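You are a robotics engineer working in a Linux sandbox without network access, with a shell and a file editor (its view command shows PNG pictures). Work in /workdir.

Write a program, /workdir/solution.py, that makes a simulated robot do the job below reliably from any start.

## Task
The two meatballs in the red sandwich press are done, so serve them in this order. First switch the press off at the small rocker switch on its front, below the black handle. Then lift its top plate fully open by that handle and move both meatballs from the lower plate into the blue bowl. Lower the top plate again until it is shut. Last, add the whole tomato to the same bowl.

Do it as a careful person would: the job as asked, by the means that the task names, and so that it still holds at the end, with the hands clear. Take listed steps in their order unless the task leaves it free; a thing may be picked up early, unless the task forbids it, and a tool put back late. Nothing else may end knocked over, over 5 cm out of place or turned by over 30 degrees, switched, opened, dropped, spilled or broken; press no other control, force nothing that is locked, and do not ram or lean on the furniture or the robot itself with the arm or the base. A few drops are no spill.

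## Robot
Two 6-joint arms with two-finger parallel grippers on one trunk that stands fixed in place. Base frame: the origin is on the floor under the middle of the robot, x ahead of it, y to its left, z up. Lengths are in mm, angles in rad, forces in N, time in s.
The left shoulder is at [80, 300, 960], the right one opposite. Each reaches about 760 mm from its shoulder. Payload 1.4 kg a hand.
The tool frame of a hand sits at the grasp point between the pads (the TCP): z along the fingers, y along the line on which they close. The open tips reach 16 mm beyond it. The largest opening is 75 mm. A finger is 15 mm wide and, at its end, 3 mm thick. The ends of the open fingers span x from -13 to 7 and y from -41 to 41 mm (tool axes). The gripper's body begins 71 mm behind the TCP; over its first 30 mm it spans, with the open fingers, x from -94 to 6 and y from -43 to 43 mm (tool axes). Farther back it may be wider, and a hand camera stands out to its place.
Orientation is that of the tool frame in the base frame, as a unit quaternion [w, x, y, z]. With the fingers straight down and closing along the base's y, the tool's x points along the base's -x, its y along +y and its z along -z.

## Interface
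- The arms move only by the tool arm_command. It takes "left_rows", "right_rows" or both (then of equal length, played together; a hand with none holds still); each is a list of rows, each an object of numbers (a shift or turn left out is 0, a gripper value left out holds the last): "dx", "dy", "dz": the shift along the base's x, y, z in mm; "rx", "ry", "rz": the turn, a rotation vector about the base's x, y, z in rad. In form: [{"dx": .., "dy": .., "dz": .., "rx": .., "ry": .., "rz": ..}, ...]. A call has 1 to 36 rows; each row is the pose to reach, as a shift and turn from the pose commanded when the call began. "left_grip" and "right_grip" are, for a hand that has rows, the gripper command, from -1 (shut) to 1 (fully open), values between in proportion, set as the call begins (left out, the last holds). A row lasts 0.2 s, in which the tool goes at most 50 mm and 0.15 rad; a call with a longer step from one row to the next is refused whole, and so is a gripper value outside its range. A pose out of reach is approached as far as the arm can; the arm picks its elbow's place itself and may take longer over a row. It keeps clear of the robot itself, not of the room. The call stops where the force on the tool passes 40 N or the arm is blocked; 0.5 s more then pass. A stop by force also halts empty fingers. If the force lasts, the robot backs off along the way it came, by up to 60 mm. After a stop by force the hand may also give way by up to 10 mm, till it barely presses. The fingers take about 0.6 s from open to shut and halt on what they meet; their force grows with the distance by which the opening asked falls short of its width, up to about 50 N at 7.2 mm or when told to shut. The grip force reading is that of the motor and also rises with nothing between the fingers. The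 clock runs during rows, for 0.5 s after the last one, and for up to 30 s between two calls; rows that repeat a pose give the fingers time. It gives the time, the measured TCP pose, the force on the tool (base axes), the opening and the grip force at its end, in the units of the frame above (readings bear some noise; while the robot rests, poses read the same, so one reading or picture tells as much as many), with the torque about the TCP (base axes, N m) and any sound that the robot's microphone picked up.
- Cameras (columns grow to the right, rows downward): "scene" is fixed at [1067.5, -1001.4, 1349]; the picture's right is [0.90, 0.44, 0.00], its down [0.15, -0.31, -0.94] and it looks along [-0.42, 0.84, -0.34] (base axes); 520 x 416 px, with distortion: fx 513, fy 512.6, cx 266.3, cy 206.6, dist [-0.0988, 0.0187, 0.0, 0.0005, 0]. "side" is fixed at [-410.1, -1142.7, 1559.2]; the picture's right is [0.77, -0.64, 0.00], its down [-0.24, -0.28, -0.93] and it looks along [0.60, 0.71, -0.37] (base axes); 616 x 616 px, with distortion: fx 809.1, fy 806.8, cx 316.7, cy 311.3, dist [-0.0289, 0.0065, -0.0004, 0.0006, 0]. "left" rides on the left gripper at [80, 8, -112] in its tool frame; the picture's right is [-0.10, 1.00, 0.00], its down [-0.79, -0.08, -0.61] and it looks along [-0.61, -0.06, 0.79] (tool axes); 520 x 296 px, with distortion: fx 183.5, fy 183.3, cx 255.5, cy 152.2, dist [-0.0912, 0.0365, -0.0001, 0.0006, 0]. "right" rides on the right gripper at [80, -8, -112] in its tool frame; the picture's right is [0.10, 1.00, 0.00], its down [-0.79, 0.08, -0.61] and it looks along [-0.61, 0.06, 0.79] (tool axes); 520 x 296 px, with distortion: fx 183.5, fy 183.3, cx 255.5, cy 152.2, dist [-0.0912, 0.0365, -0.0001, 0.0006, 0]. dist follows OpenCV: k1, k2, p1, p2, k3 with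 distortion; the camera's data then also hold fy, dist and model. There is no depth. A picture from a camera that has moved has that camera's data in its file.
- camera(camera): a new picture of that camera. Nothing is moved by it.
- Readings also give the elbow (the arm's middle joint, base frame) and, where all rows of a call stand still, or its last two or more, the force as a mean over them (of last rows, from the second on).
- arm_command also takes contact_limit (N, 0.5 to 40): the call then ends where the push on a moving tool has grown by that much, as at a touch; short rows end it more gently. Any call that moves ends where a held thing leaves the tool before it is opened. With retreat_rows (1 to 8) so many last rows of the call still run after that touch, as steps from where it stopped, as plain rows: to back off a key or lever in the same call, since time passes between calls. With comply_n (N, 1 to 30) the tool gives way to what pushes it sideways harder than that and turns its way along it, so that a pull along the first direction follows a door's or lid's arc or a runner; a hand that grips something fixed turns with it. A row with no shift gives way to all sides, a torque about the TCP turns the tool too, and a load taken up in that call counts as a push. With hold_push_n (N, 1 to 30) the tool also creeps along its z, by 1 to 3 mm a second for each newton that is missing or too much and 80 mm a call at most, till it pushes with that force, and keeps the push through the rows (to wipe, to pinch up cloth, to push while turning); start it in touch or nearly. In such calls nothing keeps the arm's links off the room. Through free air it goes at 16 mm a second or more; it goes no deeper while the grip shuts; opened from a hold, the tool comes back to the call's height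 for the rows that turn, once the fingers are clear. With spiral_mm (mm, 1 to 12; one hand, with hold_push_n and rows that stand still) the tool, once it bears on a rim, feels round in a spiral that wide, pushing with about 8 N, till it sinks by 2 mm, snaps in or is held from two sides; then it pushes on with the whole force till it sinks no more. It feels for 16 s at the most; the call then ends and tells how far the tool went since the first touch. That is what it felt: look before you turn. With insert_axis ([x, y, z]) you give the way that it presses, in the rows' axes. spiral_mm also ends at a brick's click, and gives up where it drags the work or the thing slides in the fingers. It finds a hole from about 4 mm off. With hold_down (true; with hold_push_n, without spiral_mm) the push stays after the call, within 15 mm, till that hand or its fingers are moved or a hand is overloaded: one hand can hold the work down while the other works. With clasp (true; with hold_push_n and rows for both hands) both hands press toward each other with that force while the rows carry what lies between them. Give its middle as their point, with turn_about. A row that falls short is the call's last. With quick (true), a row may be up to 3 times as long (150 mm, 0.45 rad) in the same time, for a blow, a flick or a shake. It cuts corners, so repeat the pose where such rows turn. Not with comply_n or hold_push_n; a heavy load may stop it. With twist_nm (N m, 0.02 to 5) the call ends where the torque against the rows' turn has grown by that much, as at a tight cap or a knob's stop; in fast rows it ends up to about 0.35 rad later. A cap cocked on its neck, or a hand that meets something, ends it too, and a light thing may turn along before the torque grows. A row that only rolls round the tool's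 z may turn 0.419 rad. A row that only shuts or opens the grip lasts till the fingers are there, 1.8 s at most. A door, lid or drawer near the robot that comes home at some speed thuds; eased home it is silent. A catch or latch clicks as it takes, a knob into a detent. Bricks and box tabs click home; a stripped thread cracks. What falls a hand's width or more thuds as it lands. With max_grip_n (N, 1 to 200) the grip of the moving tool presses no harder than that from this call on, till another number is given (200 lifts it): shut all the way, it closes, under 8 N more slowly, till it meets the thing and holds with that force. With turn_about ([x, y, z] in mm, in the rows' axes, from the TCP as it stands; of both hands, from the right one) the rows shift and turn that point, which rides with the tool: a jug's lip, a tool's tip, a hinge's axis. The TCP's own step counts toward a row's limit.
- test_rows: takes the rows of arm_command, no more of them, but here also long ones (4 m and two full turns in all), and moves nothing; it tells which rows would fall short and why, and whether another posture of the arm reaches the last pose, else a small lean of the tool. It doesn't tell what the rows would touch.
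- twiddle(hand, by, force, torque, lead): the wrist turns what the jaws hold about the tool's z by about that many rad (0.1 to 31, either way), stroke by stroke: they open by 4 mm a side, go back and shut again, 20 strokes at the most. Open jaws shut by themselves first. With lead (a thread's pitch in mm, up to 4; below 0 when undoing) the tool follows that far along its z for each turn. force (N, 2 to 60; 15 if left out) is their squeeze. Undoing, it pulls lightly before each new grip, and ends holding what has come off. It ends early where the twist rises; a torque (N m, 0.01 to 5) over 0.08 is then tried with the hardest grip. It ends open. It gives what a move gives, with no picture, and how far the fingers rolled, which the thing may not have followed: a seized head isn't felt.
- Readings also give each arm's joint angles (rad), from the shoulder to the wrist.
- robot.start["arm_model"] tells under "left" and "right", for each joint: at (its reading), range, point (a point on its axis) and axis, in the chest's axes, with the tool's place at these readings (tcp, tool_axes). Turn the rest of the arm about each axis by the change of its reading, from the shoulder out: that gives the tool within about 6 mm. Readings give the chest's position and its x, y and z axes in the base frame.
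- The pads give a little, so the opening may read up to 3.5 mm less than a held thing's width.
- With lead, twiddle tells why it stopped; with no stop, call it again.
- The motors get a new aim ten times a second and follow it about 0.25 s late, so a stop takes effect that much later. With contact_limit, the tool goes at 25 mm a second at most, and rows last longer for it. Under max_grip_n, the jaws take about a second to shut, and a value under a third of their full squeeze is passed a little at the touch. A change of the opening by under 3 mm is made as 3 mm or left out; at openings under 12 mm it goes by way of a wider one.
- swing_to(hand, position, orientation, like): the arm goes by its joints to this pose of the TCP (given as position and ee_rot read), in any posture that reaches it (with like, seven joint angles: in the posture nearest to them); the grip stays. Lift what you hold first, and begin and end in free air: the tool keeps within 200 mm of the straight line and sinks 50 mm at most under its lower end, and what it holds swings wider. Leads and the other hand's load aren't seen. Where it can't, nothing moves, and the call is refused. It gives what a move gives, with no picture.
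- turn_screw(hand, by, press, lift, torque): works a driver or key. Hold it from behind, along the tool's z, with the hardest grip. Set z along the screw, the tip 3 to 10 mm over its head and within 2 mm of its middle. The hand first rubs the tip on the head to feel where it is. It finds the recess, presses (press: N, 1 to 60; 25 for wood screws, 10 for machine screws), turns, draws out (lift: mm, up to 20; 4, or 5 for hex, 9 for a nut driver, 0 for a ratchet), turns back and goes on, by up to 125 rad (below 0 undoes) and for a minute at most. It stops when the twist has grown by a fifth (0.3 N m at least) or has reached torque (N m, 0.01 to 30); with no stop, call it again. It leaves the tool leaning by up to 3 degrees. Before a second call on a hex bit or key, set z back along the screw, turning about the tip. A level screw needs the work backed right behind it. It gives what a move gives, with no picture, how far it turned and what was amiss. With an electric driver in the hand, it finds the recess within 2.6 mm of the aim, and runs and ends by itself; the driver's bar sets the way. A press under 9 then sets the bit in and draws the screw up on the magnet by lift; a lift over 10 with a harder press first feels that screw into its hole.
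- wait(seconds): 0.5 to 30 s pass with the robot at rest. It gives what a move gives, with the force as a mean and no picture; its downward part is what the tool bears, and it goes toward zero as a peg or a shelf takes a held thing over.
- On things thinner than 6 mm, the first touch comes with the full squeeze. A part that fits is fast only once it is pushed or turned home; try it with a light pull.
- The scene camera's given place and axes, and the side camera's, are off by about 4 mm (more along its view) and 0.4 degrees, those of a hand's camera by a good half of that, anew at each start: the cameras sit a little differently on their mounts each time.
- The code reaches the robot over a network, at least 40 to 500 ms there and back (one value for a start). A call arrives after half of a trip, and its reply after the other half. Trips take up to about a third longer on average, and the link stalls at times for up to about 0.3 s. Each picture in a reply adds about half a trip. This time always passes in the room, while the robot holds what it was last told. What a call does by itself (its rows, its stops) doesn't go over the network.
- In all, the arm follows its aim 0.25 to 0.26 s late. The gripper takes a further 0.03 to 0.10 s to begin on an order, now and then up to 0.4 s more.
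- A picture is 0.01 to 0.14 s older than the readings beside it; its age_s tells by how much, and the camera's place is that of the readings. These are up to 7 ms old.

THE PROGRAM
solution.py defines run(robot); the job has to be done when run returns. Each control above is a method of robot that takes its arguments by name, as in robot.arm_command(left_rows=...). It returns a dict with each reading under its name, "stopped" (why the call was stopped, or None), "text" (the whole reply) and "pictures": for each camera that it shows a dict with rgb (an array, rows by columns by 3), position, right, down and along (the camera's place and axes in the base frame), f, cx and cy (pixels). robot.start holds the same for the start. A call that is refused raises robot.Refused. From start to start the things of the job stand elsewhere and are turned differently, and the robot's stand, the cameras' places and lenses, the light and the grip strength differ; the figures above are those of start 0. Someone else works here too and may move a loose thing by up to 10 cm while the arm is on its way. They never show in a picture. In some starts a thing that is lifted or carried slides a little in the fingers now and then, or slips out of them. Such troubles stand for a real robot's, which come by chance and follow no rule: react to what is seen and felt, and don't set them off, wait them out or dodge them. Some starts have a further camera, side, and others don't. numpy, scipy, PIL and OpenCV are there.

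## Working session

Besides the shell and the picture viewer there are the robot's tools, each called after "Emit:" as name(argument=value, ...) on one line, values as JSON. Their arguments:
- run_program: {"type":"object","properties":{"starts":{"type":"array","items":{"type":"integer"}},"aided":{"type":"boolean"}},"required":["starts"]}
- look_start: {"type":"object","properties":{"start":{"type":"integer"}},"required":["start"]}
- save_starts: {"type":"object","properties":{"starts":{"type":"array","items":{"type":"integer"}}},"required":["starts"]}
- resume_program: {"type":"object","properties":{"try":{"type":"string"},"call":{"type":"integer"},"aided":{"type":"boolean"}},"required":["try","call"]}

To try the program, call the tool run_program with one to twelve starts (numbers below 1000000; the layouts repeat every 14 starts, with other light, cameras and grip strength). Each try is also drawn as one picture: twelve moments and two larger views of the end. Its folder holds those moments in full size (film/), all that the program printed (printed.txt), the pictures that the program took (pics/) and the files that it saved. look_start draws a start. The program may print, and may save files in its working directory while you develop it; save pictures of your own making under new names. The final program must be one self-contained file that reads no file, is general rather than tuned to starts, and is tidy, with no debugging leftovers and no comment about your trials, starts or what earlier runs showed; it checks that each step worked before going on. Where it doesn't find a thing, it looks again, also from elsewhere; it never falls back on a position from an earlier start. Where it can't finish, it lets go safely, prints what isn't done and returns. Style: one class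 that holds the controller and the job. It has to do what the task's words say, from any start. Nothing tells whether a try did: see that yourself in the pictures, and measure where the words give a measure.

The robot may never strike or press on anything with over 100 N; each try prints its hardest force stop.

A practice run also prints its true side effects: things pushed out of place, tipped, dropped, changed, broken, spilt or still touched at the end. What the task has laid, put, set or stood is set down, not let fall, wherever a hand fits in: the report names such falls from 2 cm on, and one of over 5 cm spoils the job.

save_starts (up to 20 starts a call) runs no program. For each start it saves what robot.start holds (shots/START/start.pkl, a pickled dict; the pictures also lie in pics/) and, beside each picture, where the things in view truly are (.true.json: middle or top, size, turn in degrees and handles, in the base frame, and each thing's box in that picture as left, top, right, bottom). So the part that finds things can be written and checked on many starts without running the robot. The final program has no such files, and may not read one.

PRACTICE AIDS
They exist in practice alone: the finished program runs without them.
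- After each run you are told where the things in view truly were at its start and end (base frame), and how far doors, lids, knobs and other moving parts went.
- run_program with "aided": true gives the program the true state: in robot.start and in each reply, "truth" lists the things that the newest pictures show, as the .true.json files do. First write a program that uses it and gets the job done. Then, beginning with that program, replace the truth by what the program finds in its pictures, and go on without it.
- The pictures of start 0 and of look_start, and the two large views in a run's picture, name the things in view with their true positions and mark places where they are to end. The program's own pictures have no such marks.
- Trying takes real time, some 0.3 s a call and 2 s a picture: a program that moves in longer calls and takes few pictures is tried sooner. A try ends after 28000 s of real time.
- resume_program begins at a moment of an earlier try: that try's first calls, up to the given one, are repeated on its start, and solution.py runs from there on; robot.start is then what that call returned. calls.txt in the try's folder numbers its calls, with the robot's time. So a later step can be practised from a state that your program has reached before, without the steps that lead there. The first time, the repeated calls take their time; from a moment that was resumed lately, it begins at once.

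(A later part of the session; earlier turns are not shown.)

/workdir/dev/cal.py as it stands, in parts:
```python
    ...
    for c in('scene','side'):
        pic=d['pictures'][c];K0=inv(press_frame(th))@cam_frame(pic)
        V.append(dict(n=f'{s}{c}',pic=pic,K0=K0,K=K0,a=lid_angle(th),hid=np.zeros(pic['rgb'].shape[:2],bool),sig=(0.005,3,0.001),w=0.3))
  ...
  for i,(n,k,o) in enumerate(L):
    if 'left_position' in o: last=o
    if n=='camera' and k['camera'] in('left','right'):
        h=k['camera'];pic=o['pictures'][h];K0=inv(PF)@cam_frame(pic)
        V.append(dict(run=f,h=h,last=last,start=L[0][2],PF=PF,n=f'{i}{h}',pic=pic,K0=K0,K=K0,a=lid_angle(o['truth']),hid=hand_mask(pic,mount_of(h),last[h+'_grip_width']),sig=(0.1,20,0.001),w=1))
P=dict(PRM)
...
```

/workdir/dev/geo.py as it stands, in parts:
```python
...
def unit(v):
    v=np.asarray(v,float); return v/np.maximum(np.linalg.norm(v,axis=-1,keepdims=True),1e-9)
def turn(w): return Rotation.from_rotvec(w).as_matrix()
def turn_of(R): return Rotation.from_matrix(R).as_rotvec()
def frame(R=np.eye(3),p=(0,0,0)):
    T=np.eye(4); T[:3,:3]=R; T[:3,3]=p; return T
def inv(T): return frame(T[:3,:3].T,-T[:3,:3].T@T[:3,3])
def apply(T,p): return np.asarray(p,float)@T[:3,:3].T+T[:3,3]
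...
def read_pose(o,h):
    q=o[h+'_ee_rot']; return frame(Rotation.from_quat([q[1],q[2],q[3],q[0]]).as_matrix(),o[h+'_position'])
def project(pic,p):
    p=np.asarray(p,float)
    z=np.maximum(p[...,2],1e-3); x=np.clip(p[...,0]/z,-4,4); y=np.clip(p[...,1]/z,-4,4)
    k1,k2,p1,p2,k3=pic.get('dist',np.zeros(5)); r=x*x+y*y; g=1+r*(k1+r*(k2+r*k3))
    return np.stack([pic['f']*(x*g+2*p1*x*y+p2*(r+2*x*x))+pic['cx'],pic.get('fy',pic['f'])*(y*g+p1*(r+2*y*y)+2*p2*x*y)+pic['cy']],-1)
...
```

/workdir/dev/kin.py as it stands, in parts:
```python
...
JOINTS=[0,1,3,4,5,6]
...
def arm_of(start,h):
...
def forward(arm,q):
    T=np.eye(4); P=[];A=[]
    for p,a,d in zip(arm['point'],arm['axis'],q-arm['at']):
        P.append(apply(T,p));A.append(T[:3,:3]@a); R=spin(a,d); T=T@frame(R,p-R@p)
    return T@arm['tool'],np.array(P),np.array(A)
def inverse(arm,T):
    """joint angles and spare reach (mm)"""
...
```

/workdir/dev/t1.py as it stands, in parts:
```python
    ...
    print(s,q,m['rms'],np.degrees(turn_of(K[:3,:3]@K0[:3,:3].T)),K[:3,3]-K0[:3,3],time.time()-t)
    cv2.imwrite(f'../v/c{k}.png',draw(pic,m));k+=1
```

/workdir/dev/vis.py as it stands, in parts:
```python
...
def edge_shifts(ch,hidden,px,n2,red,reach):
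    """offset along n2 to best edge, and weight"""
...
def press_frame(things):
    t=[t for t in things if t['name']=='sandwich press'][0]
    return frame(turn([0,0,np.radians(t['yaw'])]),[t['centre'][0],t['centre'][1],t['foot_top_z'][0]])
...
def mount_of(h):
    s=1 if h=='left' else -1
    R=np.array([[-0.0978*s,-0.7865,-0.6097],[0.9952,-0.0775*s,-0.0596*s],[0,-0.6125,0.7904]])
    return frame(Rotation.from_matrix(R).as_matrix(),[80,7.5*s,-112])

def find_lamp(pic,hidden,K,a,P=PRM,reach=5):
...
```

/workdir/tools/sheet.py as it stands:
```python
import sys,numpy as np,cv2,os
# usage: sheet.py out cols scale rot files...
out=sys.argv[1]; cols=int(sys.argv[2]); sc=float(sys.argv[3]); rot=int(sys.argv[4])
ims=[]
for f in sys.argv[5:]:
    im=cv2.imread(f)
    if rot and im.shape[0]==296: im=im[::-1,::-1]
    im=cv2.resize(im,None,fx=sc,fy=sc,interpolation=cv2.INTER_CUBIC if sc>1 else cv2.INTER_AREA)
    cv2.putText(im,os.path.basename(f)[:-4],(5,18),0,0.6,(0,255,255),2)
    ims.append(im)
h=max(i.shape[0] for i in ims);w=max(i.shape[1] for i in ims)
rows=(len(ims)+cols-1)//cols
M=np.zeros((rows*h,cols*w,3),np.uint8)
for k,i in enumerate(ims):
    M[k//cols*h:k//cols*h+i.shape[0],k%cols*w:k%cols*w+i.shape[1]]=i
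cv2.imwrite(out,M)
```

```bash
cd /workdir/dev; cat > err.py <<'E'
from vis import *
from kin import *
import pickle
np.set_printoptions(precision=2,suppress=True,linewidth=170)
P,V=pickle.load(open('cal.pkl','rb'))
# rectified rocker
tiles=[]
for vv in(-131,-134,-137,-140):
    u,z=np.meshgrid(np.arange(70,140,.2),np.arange(50,0,-.2));X=np.stack([u,u*0+vv,z],-1);acc=[]
    for v in V:
        if v['w']<1: continue
        C=v['K'][:3,3];r=find_lamp(v['pic'],v['hid'],v['K'],v['a'],P,5)
        if r is None or r[1]<40 or np.linalg.norm(C-[110,-135,28])>330 or C[1]>-280: continue
        px=project(v['pic'],apply(inv(v['K']),X)).astype(np.float32);acc.append(cv2.remap(v['pic']['rgb'][...,::-1].copy(),px[...,0],px[...,1],cv2.INTER_CUBIC))
    im=np.median(acc,0).astype(np.uint8)
    for uu in(100,110,120): cv2.line(im,((uu-70)*5,0),((uu-70)*5,15),(0,255,0))
    for zz in(10,20,30,40): cv2.line(im,(290,(50-zz)*5),(350,(50-zz)*5),(0,255,0))
    tiles.append(im)
print(len(acc));cv2.imwrite('../v/m1.png',np.hstack(tiles))
def gravity(arm,q):
    T,Pn,A=forward(arm,q); w=apply(T,arm['wrist'])
    masses=[(1.4,(Pn[1]+Pn[2])/2,1),(1.0,(Pn[2]+Pn[3])/2,2),(0.5,Pn[3],2),(0.4,w,3),(0.9,apply(T,[-44,0,-110]),5)]
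    return np.array([sum(m*9.81e-3*np.cross(c-Pn[j],[0,0,-1])@A[j] for m,c,k in masses if k>=j) for j in range(6)])
G={}
for v in V:
    if v['w']<1: continue
    h=v['h'];arm=arm_of(v['start'],h);M=inv(mount_of(h));T0=v['PF']@v['K0']@M;T=v['PF']@v['K']@M
    q=np.array(v['last'][h+'_joint angles'])[JOINTS];_,Pn,A=forward(arm,q)
    J=np.vstack([A.T,np.cross(A,T0[:3,3]-Pn).T]);e=np.r_[turn_of(T[:3,:3]@T0[:3,:3].T),T[:3,3]-T0[:3,3]]
    G.setdefault((v['run'][8:-8],h),[]).append((J,e,gravity(arm,q),T0[:3,:3],q))
S=np.r_[[1/0.004]*3,[1/1.]*3]
for k,rows in G.items():
    E=np.array([r[1] for r in rows]);print(k,len(rows),'rms deg',np.degrees(np.sqrt((E[:,:3]**2).mean(0))),'mean mm',E[:,3:].mean(0),'sd',E[:,3:].std(0))
    for grav in(0,1):
        A=np.vstack([np.hstack([J,np.vstack([np.zeros((3,3)),R])]+([J*g] if grav else []))*S[:,None] for J,e,g,R,q in rows]);y=(E*S).ravel()
        pr=np.diag(1/np.r_[[.05]*6,[2]*3,[.02]*6*grav]**2);w=np.ones(len(y))
        for _ in range(4):
            x=np.linalg.solve(A.T@(A*w[:,None])+pr,A.T@(w*y));w=1/(1+((y-A@x)/2.5)**2)
        res=(y-A@x).reshape(-1,6)/S
        print('    off',np.degrees(x[:6]),'mount',x[6:9],'grav deg/Nm',np.degrees(x[9:]),'res',np.degrees(np.median(abs(res[:,:3]),0))*1.48,np.median(abs(res[:,3:]),0)*1.48,'max',abs(res[:,3:]).max(0))
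E
python3 err.py
```

```text
21
('002_start1', 'right') 11 rms deg [0.91 2.33 0.29] mean mm [-0.99 -5.12 -4.45] sd [1.6  1.89 4.07]
    off [-0.66  1.74 -1.81  2.13 -0.59 -0.26] mount [-0.71  0.12 -3.77] grav deg/Nm [] res [0.35 0.3  0.26] [1.12 1.67 1.81] max [3.6  4.91 7.75]
    off [-0.67  0.28 -2.9   1.86 -0.62 -0.28] mount [-1.43 -0.13 -0.75] grav deg/Nm [0.   0.08 0.23 1.02 0.52 0.  ] res [0.39 0.33 0.26] [0.83 1.77 0.76] max [4.3  5.92 6.23]
('002_start1', 'left') 5 rms deg [1.84 0.98 1.1 ] mean mm [-2.02  0.66  0.64] sd [1.24 1.16 0.41]
    off [-0.   -0.77  1.17 -0.85 -0.09  1.93] mount [ 0.31  0.77 -1.03] grav deg/Nm [] res [0.19 0.12 0.14] [1.19 0.41 0.13] max [2.54 1.9  0.5 ]
    off [ 0.09 -0.8   2.18 -0.91  0.6   1.94] mount [ 0.55  0.28 -0.3 ] grav deg/Nm [ 0.   -0.01 -0.17  0.24  1.6   0.  ] res [0.23 0.09 0.19] [1.66 0.76 0.12] max [2.9  1.63 0.42]
('003_start10', 'right') 31 rms deg [4.97 1.28 3.17] mean mm [ 1.91 -3.67 -6.43] sd [2.14 2.01 2.96]
    off [ 0.81  1.12 -1.43  2.28  2.96 -4.75] mount [-0.09  0.41  2.05] grav deg/Nm [] res [0.17 0.23 0.18] [1.96 1.79 1.47] max [5.9  4.03 3.74]
    off [ 0.84  0.8  -3.42  1.99  3.01 -4.72] mount [0.13 0.1  3.44] grav deg/Nm [ 0.    0.02  0.3   0.73 -0.41 -0.  ] res [0.15 0.17 0.19] [1.51 1.83 1.49] max [4.54 3.8  3.47]
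('003_start10', 'left') 16 rms deg [0.67 2.16 2.14] mean mm [-6.31 -2.36  3.62] sd [6.53 6.09 1.64]
    off [ 0.81 -0.78  0.76 -0.53  2.15  2.37] mount [ 2.67 -0.31 -3.45] grav deg/Nm [] res [0.46 0.24 0.28] [1.43 3.36 1.72] max [21.65 16.05  3.58]
    off [ 0.88 -1.    2.21 -0.55  2.24  2.44] mount [ 2.56 -0.02 -2.97] grav deg/Nm [ 0.    0.03 -0.24  0.22  0.32 -0.  ] res [0.48 0.23 0.29] [1.15 3.28 1.16] max [21.44 16.24  3.77]
('003_start12', 'right') 31 rms deg [1.   2.91 0.4 ] mean mm [ 0.36 -4.77 -7.08] sd [1.35 2.92 1.8 ]
    off [-0.71  2.41 -2.56  3.09 -0.6  -0.04] mount [-1.83 -0.23 -1.67] grav deg/Nm [] res [0.27 0.33 0.14] [0.98 2.38 0.9 ] max [ 3.25 10.86  3.31]
    off [-0.72  3.23 -5.22  3.43 -0.7  -0.06] mount [-1.72 -0.21 -1.27] grav deg/Nm [ 0.   -0.07  0.4  -0.33  1.22 -0.  ] res [0.19 0.31 0.15] [0.93 2.57 1.35] max [ 3.64 10.91  3.23]
('003_start12', 'left') 16 rms deg [2.68 2.43 3.28] mean mm [ 1.01  3.64 -6.15] sd [1.18 1.85 1.92]
    off [-1.46  0.5   0.28  0.6  -2.37  3.2 ] mount [-1.62  1.51  1.11] grav deg/Nm [] res [0.21 0.24 0.31] [1.17 2.23 1.16] max [2.   3.25 3.3 ]
    off [-1.45  0.75 -0.29  0.4  -2.4   3.21] mount [-1.35  1.87  1.07] grav deg/Nm [ 0.   -0.02  0.06  0.49 -0.34  0.  ] res [0.27 0.25 0.28] [1.33 1.88 1.22] max [1.47 3.42 3.48]
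('003_start2', 'right') 31 rms deg [2.87 1.4  2.31] mean mm [ 4.47  1.66 -3.73] sd [0.92 1.62 1.72]
    off [ 0.79  1.01 -1.15  0.81  1.98 -2.95] mount [-1.    0.03  2.7 ] grav deg/Nm [] res [0.16 0.15 0.2 ] [1.11 1.14 1.34] max [3.26 2.69 2.89]
    off [ 0.79  1.12 -0.64  0.54  1.97 -2.94] mount [-0.77  0.03  3.09] grav deg/Nm [ 0.   -0.01 -0.1   0.55  0.18 -0.  ] res [0.13 0.11 0.2 ] [1.19 1.11 1.41] max [3.57 2.44 2.6 ]
('003_start2', 'left') 16 rms deg [0.82 3.18 0.7 ] mean mm [-3.49 -5.56  1.77] sd [1.79 1.69 2.36]
    off [ 1.62 -2.16  2.9  -3.58  1.61  0.34] mount [ 1.15  0.31 -2.29] grav deg/Nm [] res [0.39 0.21 0.19] [0.93 1.68 1.79] max [1.87 4.16 5.27]
    off [ 1.58 -2.52  2.79 -3.52  1.57  0.3 ] mount [ 1.32  0.31 -2.63] grav deg/Nm [ 0.    0.06  0.03 -0.35 -0.1  -0.  ] res [0.51 0.21 0.18] [0.74 1.86 1.51] max [1.71 4.37 4.9 ]
('003_start3', 'right') 31 rms deg [1.89 4.11 1.6 ] mean mm [-0.4  -8.08 -7.68] sd [1.94 3.37 3.3 ]
    off [-0.78  2.74 -2.79  4.32 -0.06  1.07] mount [-2.81 -0.88 -3.16] grav deg/Nm [] res [0.4  0.41 0.23] [1.56 2.87 2.78] max [2.91 7.31 3.71]
    off [-0.81  3.71 -5.94  4.26 -0.12  1.03] mount [-2.91 -0.74 -1.73] grav deg/Nm [ 0.   -0.1   0.48  0.42  0.9  -0.  ] res [0.29 0.39 0.25] [1.16 2.62 1.58] max [2.3  7.33 3.23]
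('003_start3', 'left') 16 rms deg [1.15 1.28 1.72] mean mm [-3.15  3.07 -3.74] sd [1.17 1.62 0.84]
    off [-0.54  0.41  0.13  0.56 -0.83 -2.17] mount [ 1.65 -0.23 -1.23] grav deg/Nm [] res [0.26 0.18 0.23] [1.01 1.14 0.65] max [2.47 2.43 1.37]
    off [-0.56  0.46  1.88  0.25 -0.85 -2.18] mount [ 1.72 -0.28 -1.28] grav deg/Nm [ 0.   -0.01 -0.28  0.51 -0.12  0.  ] res [0.23 0.17 0.23] [0.77 1.13 0.75] max [2.18 2.63 1.27]
```

View /workdir/v/m1.png

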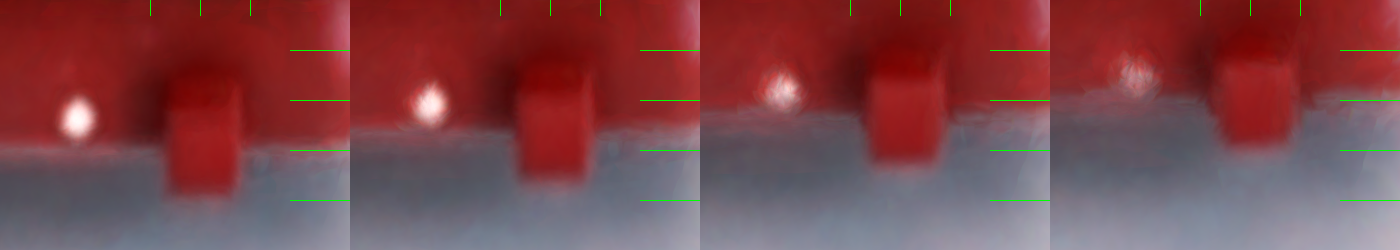

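```bash
cd /workdir/dev; cat > lag.py <<'E'
from kin import *
import pickle,sys
np.set_printoptions(precision=2,suppress=True,linewidth=170)
def gravity(arm,q):
    T,Pn,A=forward(arm,q); w=apply(T,arm['wrist'])
    masses=[(1.4,(Pn[1]+Pn[2])/2,1),(1.0,(Pn[2]+Pn[3])/2,2),(0.5,Pn[3],2),(0.4,w,3),(0.9,apply(T,[-44,0,-110]),5)]
    return np.array([sum(m*9.81e-3*np.cross(c-Pn[j],[0,0,-1])@A[j] for m,c,k in masses if k>=j) for j in range(6)])
for f in sys.argv[1:]:
  L=pickle.load(open(f,'rb'))
  for h in('right','left'):
    arm=arm_of(L[0][2],h);C=arm['tool'].copy();rows=[];qp=arm['at']
    for n,k,o in L:
        if n=='arm_command' and h+'_rows' in k:
            def at(r): return frame(turn([r['rx'],r['ry'],r['rz']])@C[:3,:3],C[:3,3]+[r['dx'],r['dy'],r['dz']])
            R=k[h+'_rows'];Cp=at(R[-2]) if len(R)>1 else C;C=at(R[-1]);qc,s=inverse(arm,C);q=np.array(o[h+'_joint angles'])[JOINTS]
            rows.append((np.degrees(q-qc),np.degrees(qc-inverse(arm,Cp)[0]),gravity(arm,q),s,read_pose(o,h)[:3,3]-C[:3,3]))
            if f.endswith('12/log.pkl') and h=='right' and len(rows)<16: print('   ',rows[-1][0],rows[-1][1],round(s),rows[-1][4])
    lag,d,g=[np.array([r[i] for r in rows]) for i in range(3)]
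    print(f[8:-8],h,'minspare',round(min(r[3] for r in rows),1),'tcp lag mean',np.mean([r[4] for r in rows],0),np.std([r[4] for r in rows],0))
    out=[]
    for j in range(6):
        A=np.c_[np.ones(len(d)),np.tanh(d[:,j]/0.4),g[:,j]];x=np.linalg.lstsq(A,lag[:,j],rcond=1e-4)[0];out.append([*x,np.std(lag[:,j]-A@x)])
    for n,r in zip(('const','fric','grav','res'),np.array(out).T):print('     ',n,r)
E
python3 lag.py ../runs/003_start{12,2,3}/log.pkl
```

```text
    [-0.09  0.27  0.88 -0.25  0.03 -0.02] [ 0.    0.26 -7.95  7.69  0.    0.  ] 68 [-1.8 -0.4 -4.7]
    [-0.11 -0.65  0.51  0.   -0.52  0.41] [ 2.51  2.99 -3.85 -2.56  0.55 -4.65] 31 [-1.88 -0.49  2.7 ]
    [ 0.09 -0.61  0.44 -0.51  0.83  0.39] [-4.71  5.67 -9.36  6.37 -4.98 -2.46] 13 [ 0.81 -0.82  2.55]
    [-0.15  0.97 -0.59  0.61 -0.23  0.4 ] [ 2.28 -1.93  2.81 -1.03  0.64 -4.66] 77 [ 0.03 -0.21 -4.39]
    [-0.16  0.73 -0.13  0.25  0.15 -0.47] [ 1.51 -0.32  1.05 -2.07  0.1   9.04] 81 [ 1.   -1.46 -4.96]
    [ 0.23 -0.59  0.6  -0.24 -0.21 -0.3 ] [-1.44  1.87 -3.75  1.97  5.78  1.92] 56 [-2.15  1.45  1.18]
    [ 0.2  -0.59  0.76 -0.37 -0.17 -0.33] [-0.38  1.32 -0.84  0.42  0.31  0.2 ] 54 [-2.    1.66  1.43]
    [-0.18 -0.5   0.02  0.08  0.41  0.38] [ 0.93  2.49 -3.81  2.33 -0.88 -6.52] 24 [ 0.25 -2.28  4.19]
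    [-0.07  0.8  -0.78  0.48 -0.12 -0.19] [ 1.22 -0.24  1.76 -0.94  1.39  7.7 ] 49 [ 0.62  0.71 -2.93]
    [ 0.19 -0.03 -0.44 -0.04 -0.3  -0.19] [-0.23  3.6  -7.69  3.38  2.55  6.13] 12 [-0.02  2.38  2.72]
    [ 0.23  0.7  -0.24 -0.14  0.28  0.31] [-1.44 -1.6   2.61  0.45 -2.84 -8.43] 156 [ 0.61  1.33 -3.26]
    [ 0.09 -0.62  0.38 -0.17  0.35  0.22] [-4.27  4.45 -7.99  5.77 -1.5  -0.57] 86 [-1.26 -0.52  2.35]
    [-0.03 -0.71  0.63 -0.23  0.31  0.15] [ 0.13  1.07 -0.48 -0.11 -0.13  0.07] 85 [-1.14 -1.78  2.56]
    [-0.17 -0.38 -0.03  0.4  -0.36 -0.35] [ 1.36  0.34 -0.25 -0.16  1.3   8.37] 65 [-0.96 -0.91  2.82]
    [-0.18  0.75 -0.1  -0.2  -0.32  0.23] [ 0.33 -1.72  2.56 -0.24  1.22 -6.74] 69 [ 1.17  0.29 -4.96]
003_start12 right minspare 10.4 tcp lag mean [-0.07 -0.13 -0.61] [1.42 1.36 3.91]
      const [-0.02  0.51  2.41  0.   -0.02  0.03]
      fric [-0.17 -0.69 -0.4  -0.3  -0.31 -0.28]
      grav [  0.    -0.03  -0.37  -0.12   0.83 343.8 ]
      res [0.08 0.32 0.41 0.27 0.16 0.13]
003_start12 left minspare 38.6 tcp lag mean [-0.18 -0.61  0.02] [1.38 1.33 1.91]
      const [0.03 0.12 3.03 0.09 0.1  0.02]
      fric [-0.21 -0.54 -0.42 -0.36 -0.34 -0.25]
      grav [ 0.   -0.01 -0.48 -0.23  0.94 -0.  ]
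      res [0.11 0.29 0.29 0.16 0.12 0.12]
003_start2 right minspare 20.8 tcp lag mean [-0.44  0.02  0.35] [1.59 1.   3.14]
      const [0.05 0.52 1.35 0.24 0.07 0.03]
      fric [-0.19 -0.6  -0.54 -0.45 -0.33 -0.34]
      grav [ 0.   -0.06 -0.2  -0.33  0.2  -0.  ]
      res [0.13 0.31 0.32 0.25 0.17 0.16]
003_start2 left minspare 62.3 tcp lag mean [ 0.01 -0.1   0.2 ] [1.21 1.31 1.82]
      const [-0.05 -0.02 -1.2  -0.04  0.03 -0.04]
      fric [-0.16 -0.36 -0.46 -0.32 -0.36 -0.29]
      grav [ 0.    0.01  0.2   0.05  0.62 -0.  ]
      res [0.15 0.18 0.19 0.25 0.16 0.17]
003_start3 right minspare 8.2 tcp lag mean [-0.75 -0.55 -0.09] [1.83 1.85 3.89]
      const [-0.03  2.48  0.17 -0.06 -0.03  0.02]
      fric [-0.18 -0.52 -0.41 -0.29 -0.33 -0.26]
      grav [ 0.   -0.25  0.04 -0.11  0.72 -0.  ]
      res [0.14 0.4  0.76 0.44 0.16 0.16]
003_start3 left minspare 56.0 tcp lag mean [-0.1  -0.37  0.  ] [1.94 1.43 2.45]
      const [ 0.1  -0.06  5.2   0.11  0.08 -0.01]
      fric [-0.32 -0.64 -0.51 -0.5  -0.31 -0.31]
      grav [ 0.    0.02 -0.86 -0.08  0.3   0.  ]
      res [0.18 0.27 0.46 0.22 0.15 0.16]
```

```bash
cd /workdir/dev; cat > bowl.py <<'E'
from vis import *
import pickle,json
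P,V=pickle.load(open('cal.pkl','rb'))
def look(pic,K,c,half,sc=4):
    C=K[:3,3];w=unit(c-C);e=unit(np.cross(w,[0,0,1]));up=np.cross(e,w)
    a,b=np.meshgrid(np.arange(-half,half,1/sc),np.arange(half*.7,-half*.7,-1/sc));X=c+a[...,None]*e+b[...,None]*up
    px=project(pic,apply(inv(K),X)).astype(np.float32);im=cv2.remap(pic['rgb'][...,::-1].copy(),px[...,0],px[...,1],cv2.INTER_CUBIC)
    def pr(X):
        d=X-C;d=d/(d@w)[:,None]*np.linalg.norm(c-C);return np.c_[(d@e+half)*sc,(half*.7-d@up)*sc]
    return im,pr,np.degrees(np.arcsin(-w[2])),np.linalg.norm(c-C)
th=json.load(open('../shots/1/pics/000_scene.true.json'))['things'];T={t['name']:t for t in th};PF=press_frame(th);k=0
for name,half,names,prof in(('blue rice bowl',75,('8right','20right','14right','53left','1scene','1side'),[(27,0),(28,5),(40,14),(49,28),(54,44),(56,56)]),('tomato',50,('2right','41left','37left','1scene','1side','32right'),[(15,0),(28,9),(33,25),(28,42),(15,51)])):
    c=apply(inv(PF),T[name]['centre'])
    for n in names:
        v=[v for v in V if v['n']==n and '002' in v.get('run','002')][0]
        im,pr,el,d=look(v['pic'],v['K'],c,half,200/half);a=np.linspace(0,6.28,40)
        for r,z in prof:
            for q in pr(np.c_[c[0]+r*np.cos(a),c[1]+r*np.sin(a),a*0+z]): cv2.circle(im,tuple(int(x) for x in q),1,(0,255,0),-1)
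        cv2.putText(im,f'{el:.0f} {d:.0f}',(250,20),0,.6,(0,255,255),2);cv2.imwrite(f'../v/c{k}.png',im);k+=1
E
python3 bowl.py; cd ..; python3 tools/sheet.py v/m1.png 4 0.95 0 v/c{0,1,2,3,4,5,6,7,8,9,10,11}.png
```

```text
(no output)
```

View /workdir/v/m1.png

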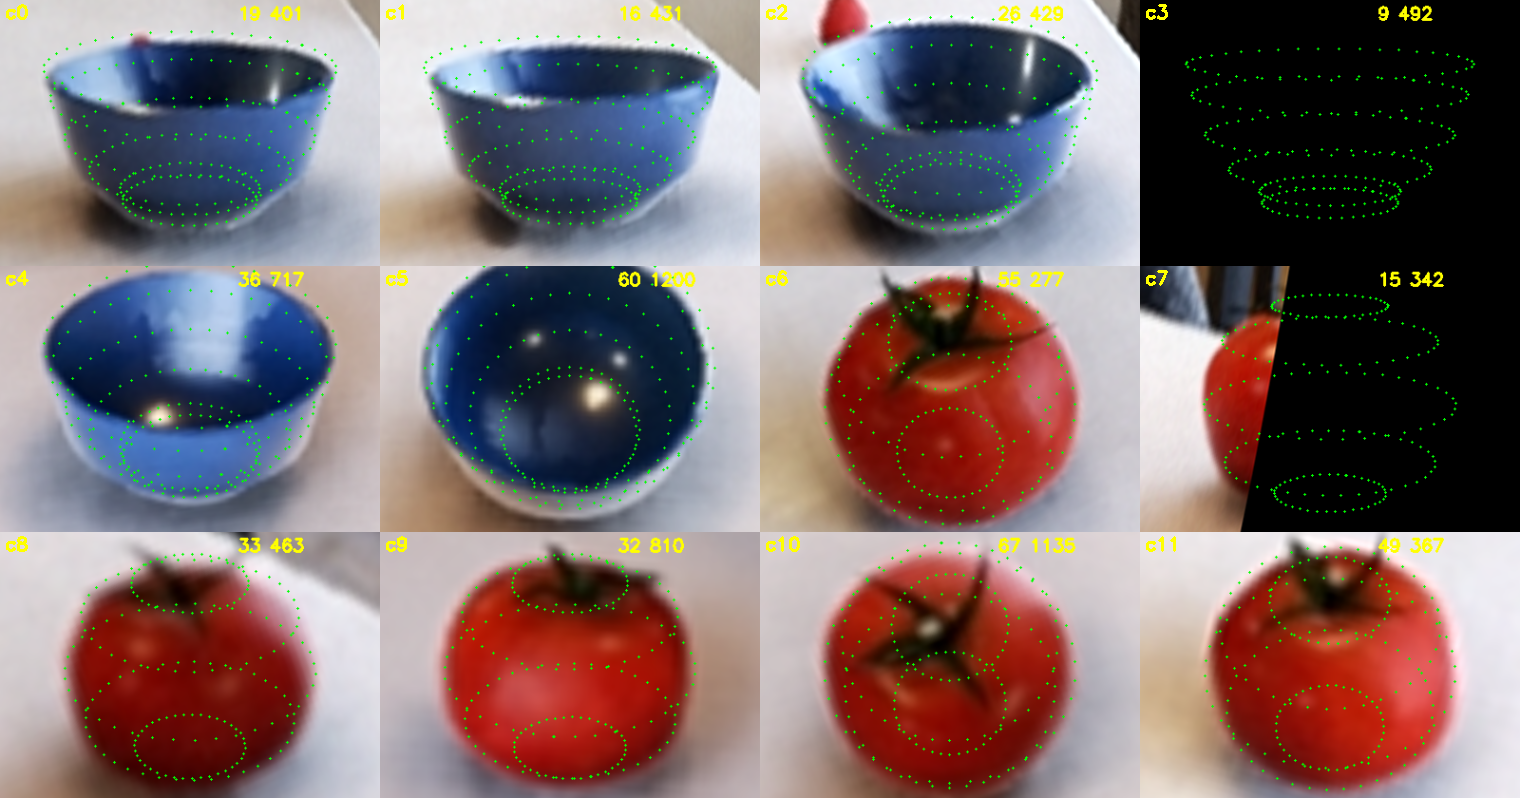

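```bash
cd /workdir/dev; cat > fing.py <<'E'
from vis import *
import pickle,glob,sys
np.set_printoptions(precision=2,suppress=True,linewidth=170)
S=[]
for f in sys.argv[1:]:
    L=pickle.load(open(f,'rb'))
    for h in('left','right'):
        ims=[];last=L[0][2]
        for n,k,o in L:
            if 'left_position' in o: last=o
            if n=='camera' and k['camera']==h and last[h+'_grip_width']>74: ims.append(o['pictures'][h]['rgb'].max(2));pic=o['pictures'][h]
        if len(ims)>3: S.append((h,pic,np.percentile(np.array(ims,np.float32),85,axis=0),f))
# finger 0 is on the camera's side, finger 1 opposite. lines: (finger, a, b, outward)
def pts(par,h,g=37.5):
    s=1 if h=='left' else -1;X=[];N=[];t=np.linspace(0,1,7)[:,None]
    for f,sg in enumerate((s,-s)):
        p=par[f*6:f*6+6]
        for a,b,n in(((7,p[0],12),(7,p[1],-14),(0,1,0)),((7,p[2],-24),(7,p[3],-44),(0,1,0)),((p[4],0,5),(p[5],0,-25),(-.5,-1,0))):
            X.append((np.array(a)*(1-t)+np.array(b)*t+[0,g,0])*[1,sg,1]);N.append(np.tile((np.array(b,float)-a)*[1,sg,1],(7,1)))
    return np.vstack(X),np.vstack(N)
def meas(par,m,h,pic,im,reach):
    X,T=pts(par,h);M=mount_of(h);M[:3,3]+=m;px=project(pic,apply(inv(M),X));t=unit(project(pic,apply(inv(M),X+.01*T))-px);n=np.c_[-t[:,1],t[:,0]]
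    k=np.arange(len(X))//7%3;n*=(np.sign(n[:,0]*X[:,1])*np.where(k==2,-1,1))[:,None]
    off,ok,_=edge_shifts((im*0,im),np.zeros(im.shape,bool),px,n,np.zeros(len(X),bool),reach)
    return px,n,off,ok
from scipy.optimize import least_squares
par=np.array([2.5,6,9,20,-14,-33]*2,float);ms=np.zeros((len(S),3))
for reach in(9,5,3,3):
    E=[]
    for (h,pic,im,f),m in zip(S,ms):
        px,n,off,ok=meas(par,m,h,pic,im,reach);E.append((px+n*off[:,None],n,ok))
    def res(z):
        r=[z[12:]/6]
        for (h,pic,im,f),m,(q,n,ok) in zip(S,z[12:].reshape(-1,3),E):
            M=mount_of(h);M[:3,3]+=m;r.append((((project(pic,apply(inv(M),pts(z[:12],h)[0]))-q)*n).sum(1))[ok])
        return np.concatenate(r)
    o=least_squares(res,np.r_[par,ms.ravel()],loss='soft_l1',f_scale=.5);par=o.x[:12];ms=o.x[12:].reshape(-1,3)
    print(par,np.std(o.fun),np.mean([e[2].mean() for e in E]))
for s,m in zip(S,ms):print(s[3],s[0],m)
T=[]
for i in(2,3):
    h,pic,im,f=S[i];px,n,off,ok=meas(par,ms[i],h,pic,im,3);I=cv2.cvtColor(cv2.resize(im[115:200,160:360].astype(np.uint8),None,fx=4,fy=4,interpolation=cv2.INTER_CUBIC),cv2.COLOR_GRAY2BGR)
    for p,k in zip(px,ok):cv2.circle(I,tuple(int(v) for v in (p-[160,115]+.5)*4),1,(0,255,0) if k else (0,0,255),-1)
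    T.append(I)
cv2.imwrite('../v/m1.png',np.hstack(T))
E
python3 fing.py ../runs/00[23]_start*/log.pkl
```

```text
[  2.03   6.62  11.    19.13 -16.27 -34.92   2.62   7.42  11.92  20.19 -12.11 -32.8 ] 0.24645314472950608 0.9476190476190476
[  2.16   6.74  10.98  19.37 -15.38 -33.3    2.34   7.18  11.48  19.89 -12.56 -33.52] 0.27241251902954194 0.9476190476190476
[  2.21   6.78  11.04  19.37 -14.79 -33.4    2.24   7.07  11.37  19.78 -12.81 -33.96] 0.2638560599630085 0.9452380952380952
[  2.16   6.73  10.99  19.35 -15.02 -33.64   2.29   7.13  11.44  19.83 -12.61 -33.69] 0.26475372979674083 0.9452380952380952
../runs/002_start1/log.pkl left [-0.    1.11 -0.2 ]
../runs/002_start1/log.pkl right [ 0.58  0.17 -1.49]
../runs/003_start10/log.pkl left [-1.05 -0.87 -2.86]
../runs/003_start10/log.pkl right [ 3.22 -0.49 -2.37]
../runs/003_start12/log.pkl left [-2.98  0.56  2.26]
../runs/003_start12/log.pkl right [-1.08  0.03 -0.1 ]
../runs/003_start2/log.pkl left [-2.07  0.84  1.39]
../runs/003_start2/log.pkl right [-1.46 -0.65  1.67]
../runs/003_start3/log.pkl left [ 0.65 -0.22 -2.28]
../runs/003_start3/log.pkl right [8.07 1.32 9.51]
```

View /workdir/v/m1.png

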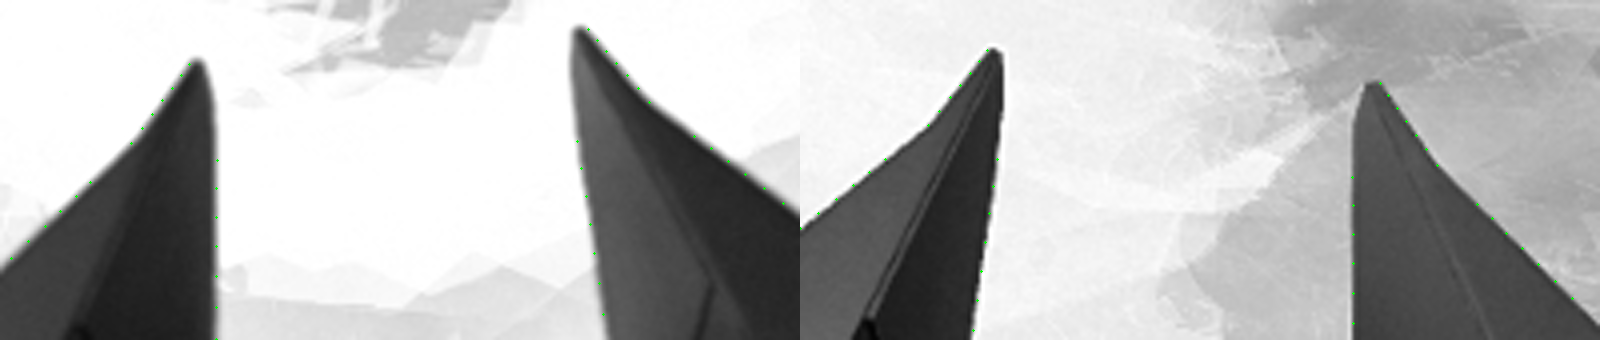

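```bash
cd /workdir/dev; cat > fing.py <<'E'
from vis import *
import pickle,glob,sys
np.set_printoptions(precision=2,suppress=True,linewidth=170)
S=[]
for f in sys.argv[1:]:
    L=pickle.load(open(f,'rb'))
    for h in('left','right'):
        ims=[];last=L[0][2]
        for n,k,o in L:
            if 'left_position' in o: last=o
            if n=='camera' and k['camera']==h and last[h+'_grip_width']>74: ims.append(o['pictures'][h]['rgb'].max(2));pic=o['pictures'][h]
        if len(ims)>3: S.append((h,pic,np.percentile(np.array(ims,np.float32),85,axis=0),f))
def pts(p,h,g=37.5):
    X=[];N=[];t=np.linspace(0,1,7)[:,None]
    for sg in (1,-1):
        for a,b,n in(((7,p[0],12),(7,p[1],-14),(0,1,0)),((7,p[2],-24),(7,p[3],-44),(0,1,0)),((p[4],0,0),(p[5],0,-25),(0,-1,0)),((7,.8,p[6]),(7,1.2,p[6]),(0,0,1))):
            X.append((np.array(a)*(1-t)+np.array(b)*t+[0,g,0])*[1,sg,1]);N.append(np.tile(np.r_[np.array(b,float)-a,n]*[1,sg,1,1,sg,1],(7,1)))
    return np.vstack(X),np.vstack(N)
def meas(par,m,h,pic,im,reach):
    X,T=pts(par,h);M=mount_of(h);M[:3,3]+=m;px=project(pic,apply(inv(M),X));t=unit(project(pic,apply(inv(M),X+.01*T[:,:3]))-px);n=np.c_[-t[:,1],t[:,0]]
    n*=np.sign((n*(project(pic,apply(inv(M),X+T[:,3:]))-px)).sum(1))[:,None]
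    off,ok,_=edge_shifts((im*0,im*.7),np.zeros(im.shape,bool),px,n,np.zeros(len(X),bool),reach)
    return px,n,off,ok
from scipy.optimize import least_squares
par=np.array([2.2,6.9,11.2,19.6,-16,-33,15],float);ms=np.zeros((len(S),4))
for reach in(9,5,3,3):
    E=[]
    for (h,pic,im,f),m in zip(S,ms):
        px,n,off,ok=meas(par,m[:3],h,pic,im,reach);E.append((px+n*off[:,None],n,ok))
    def res(z):
        r=[(z[7:].reshape(-1,4)/[6,6,6,1.5]).ravel()]
        for (h,pic,im,f),m,(q,n,ok) in zip(S,z[7:].reshape(-1,4),E):
            M=mount_of(h);M[:3,3]+=m[:3];r.append((((project(pic,apply(inv(M),pts(z[:7],h)[0]))-q)*n).sum(1)+m[3])[ok])
        return np.concatenate(r)
    o=least_squares(res,np.r_[par,ms.ravel()],loss='soft_l1',f_scale=.5);par=o.x[:7];ms=o.x[7:].reshape(-1,4)
    print(par,np.std(o.fun),np.mean([e[2].mean() for e in E]))
for s,m in zip(S,ms):print(s[3],s[0],m)
E
python3 fing.py ../runs/00[23]_start*/log.pkl
```

```text
[  1.68   6.51  10.59  19.   -19.14 -35.33  12.05] 0.5048891441954719 0.9928571428571429
[  1.37   6.16  10.2   18.58 -19.1  -35.2   11.7 ] 0.18849990867703306 1.0
[  1.33   6.16  10.21  18.61 -19.01 -35.2   11.69] 0.1942796262527938 1.0
[  1.31   6.15  10.2   18.59 -19.06 -35.21  11.73] 0.1927266692984775 1.0
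../runs/002_start1/log.pkl left [-1.09  1.18  0.14 -0.06]
../runs/002_start1/log.pkl right [-0.48  0.1  -0.66  0.08]
../runs/003_start10/log.pkl left [-2.06 -0.8  -3.1  -0.3 ]
../runs/003_start10/log.pkl right [ 1.96 -0.54 -0.81  0.17]
../runs/003_start12/log.pkl left [-4.15  0.61  3.1  -0.09]
../runs/003_start12/log.pkl right [-2.23 -0.02  0.69 -0.04]
../runs/003_start2/log.pkl left [-3.17  0.92  1.75 -0.11]
../runs/003_start2/log.pkl right [-2.65 -0.7   3.12  0.08]
../runs/003_start3/log.pkl left [-0.57 -0.18 -0.9   0.08]
../runs/003_start3/log.pkl right [-1.99  0.94 -3.2  -0.01]
```

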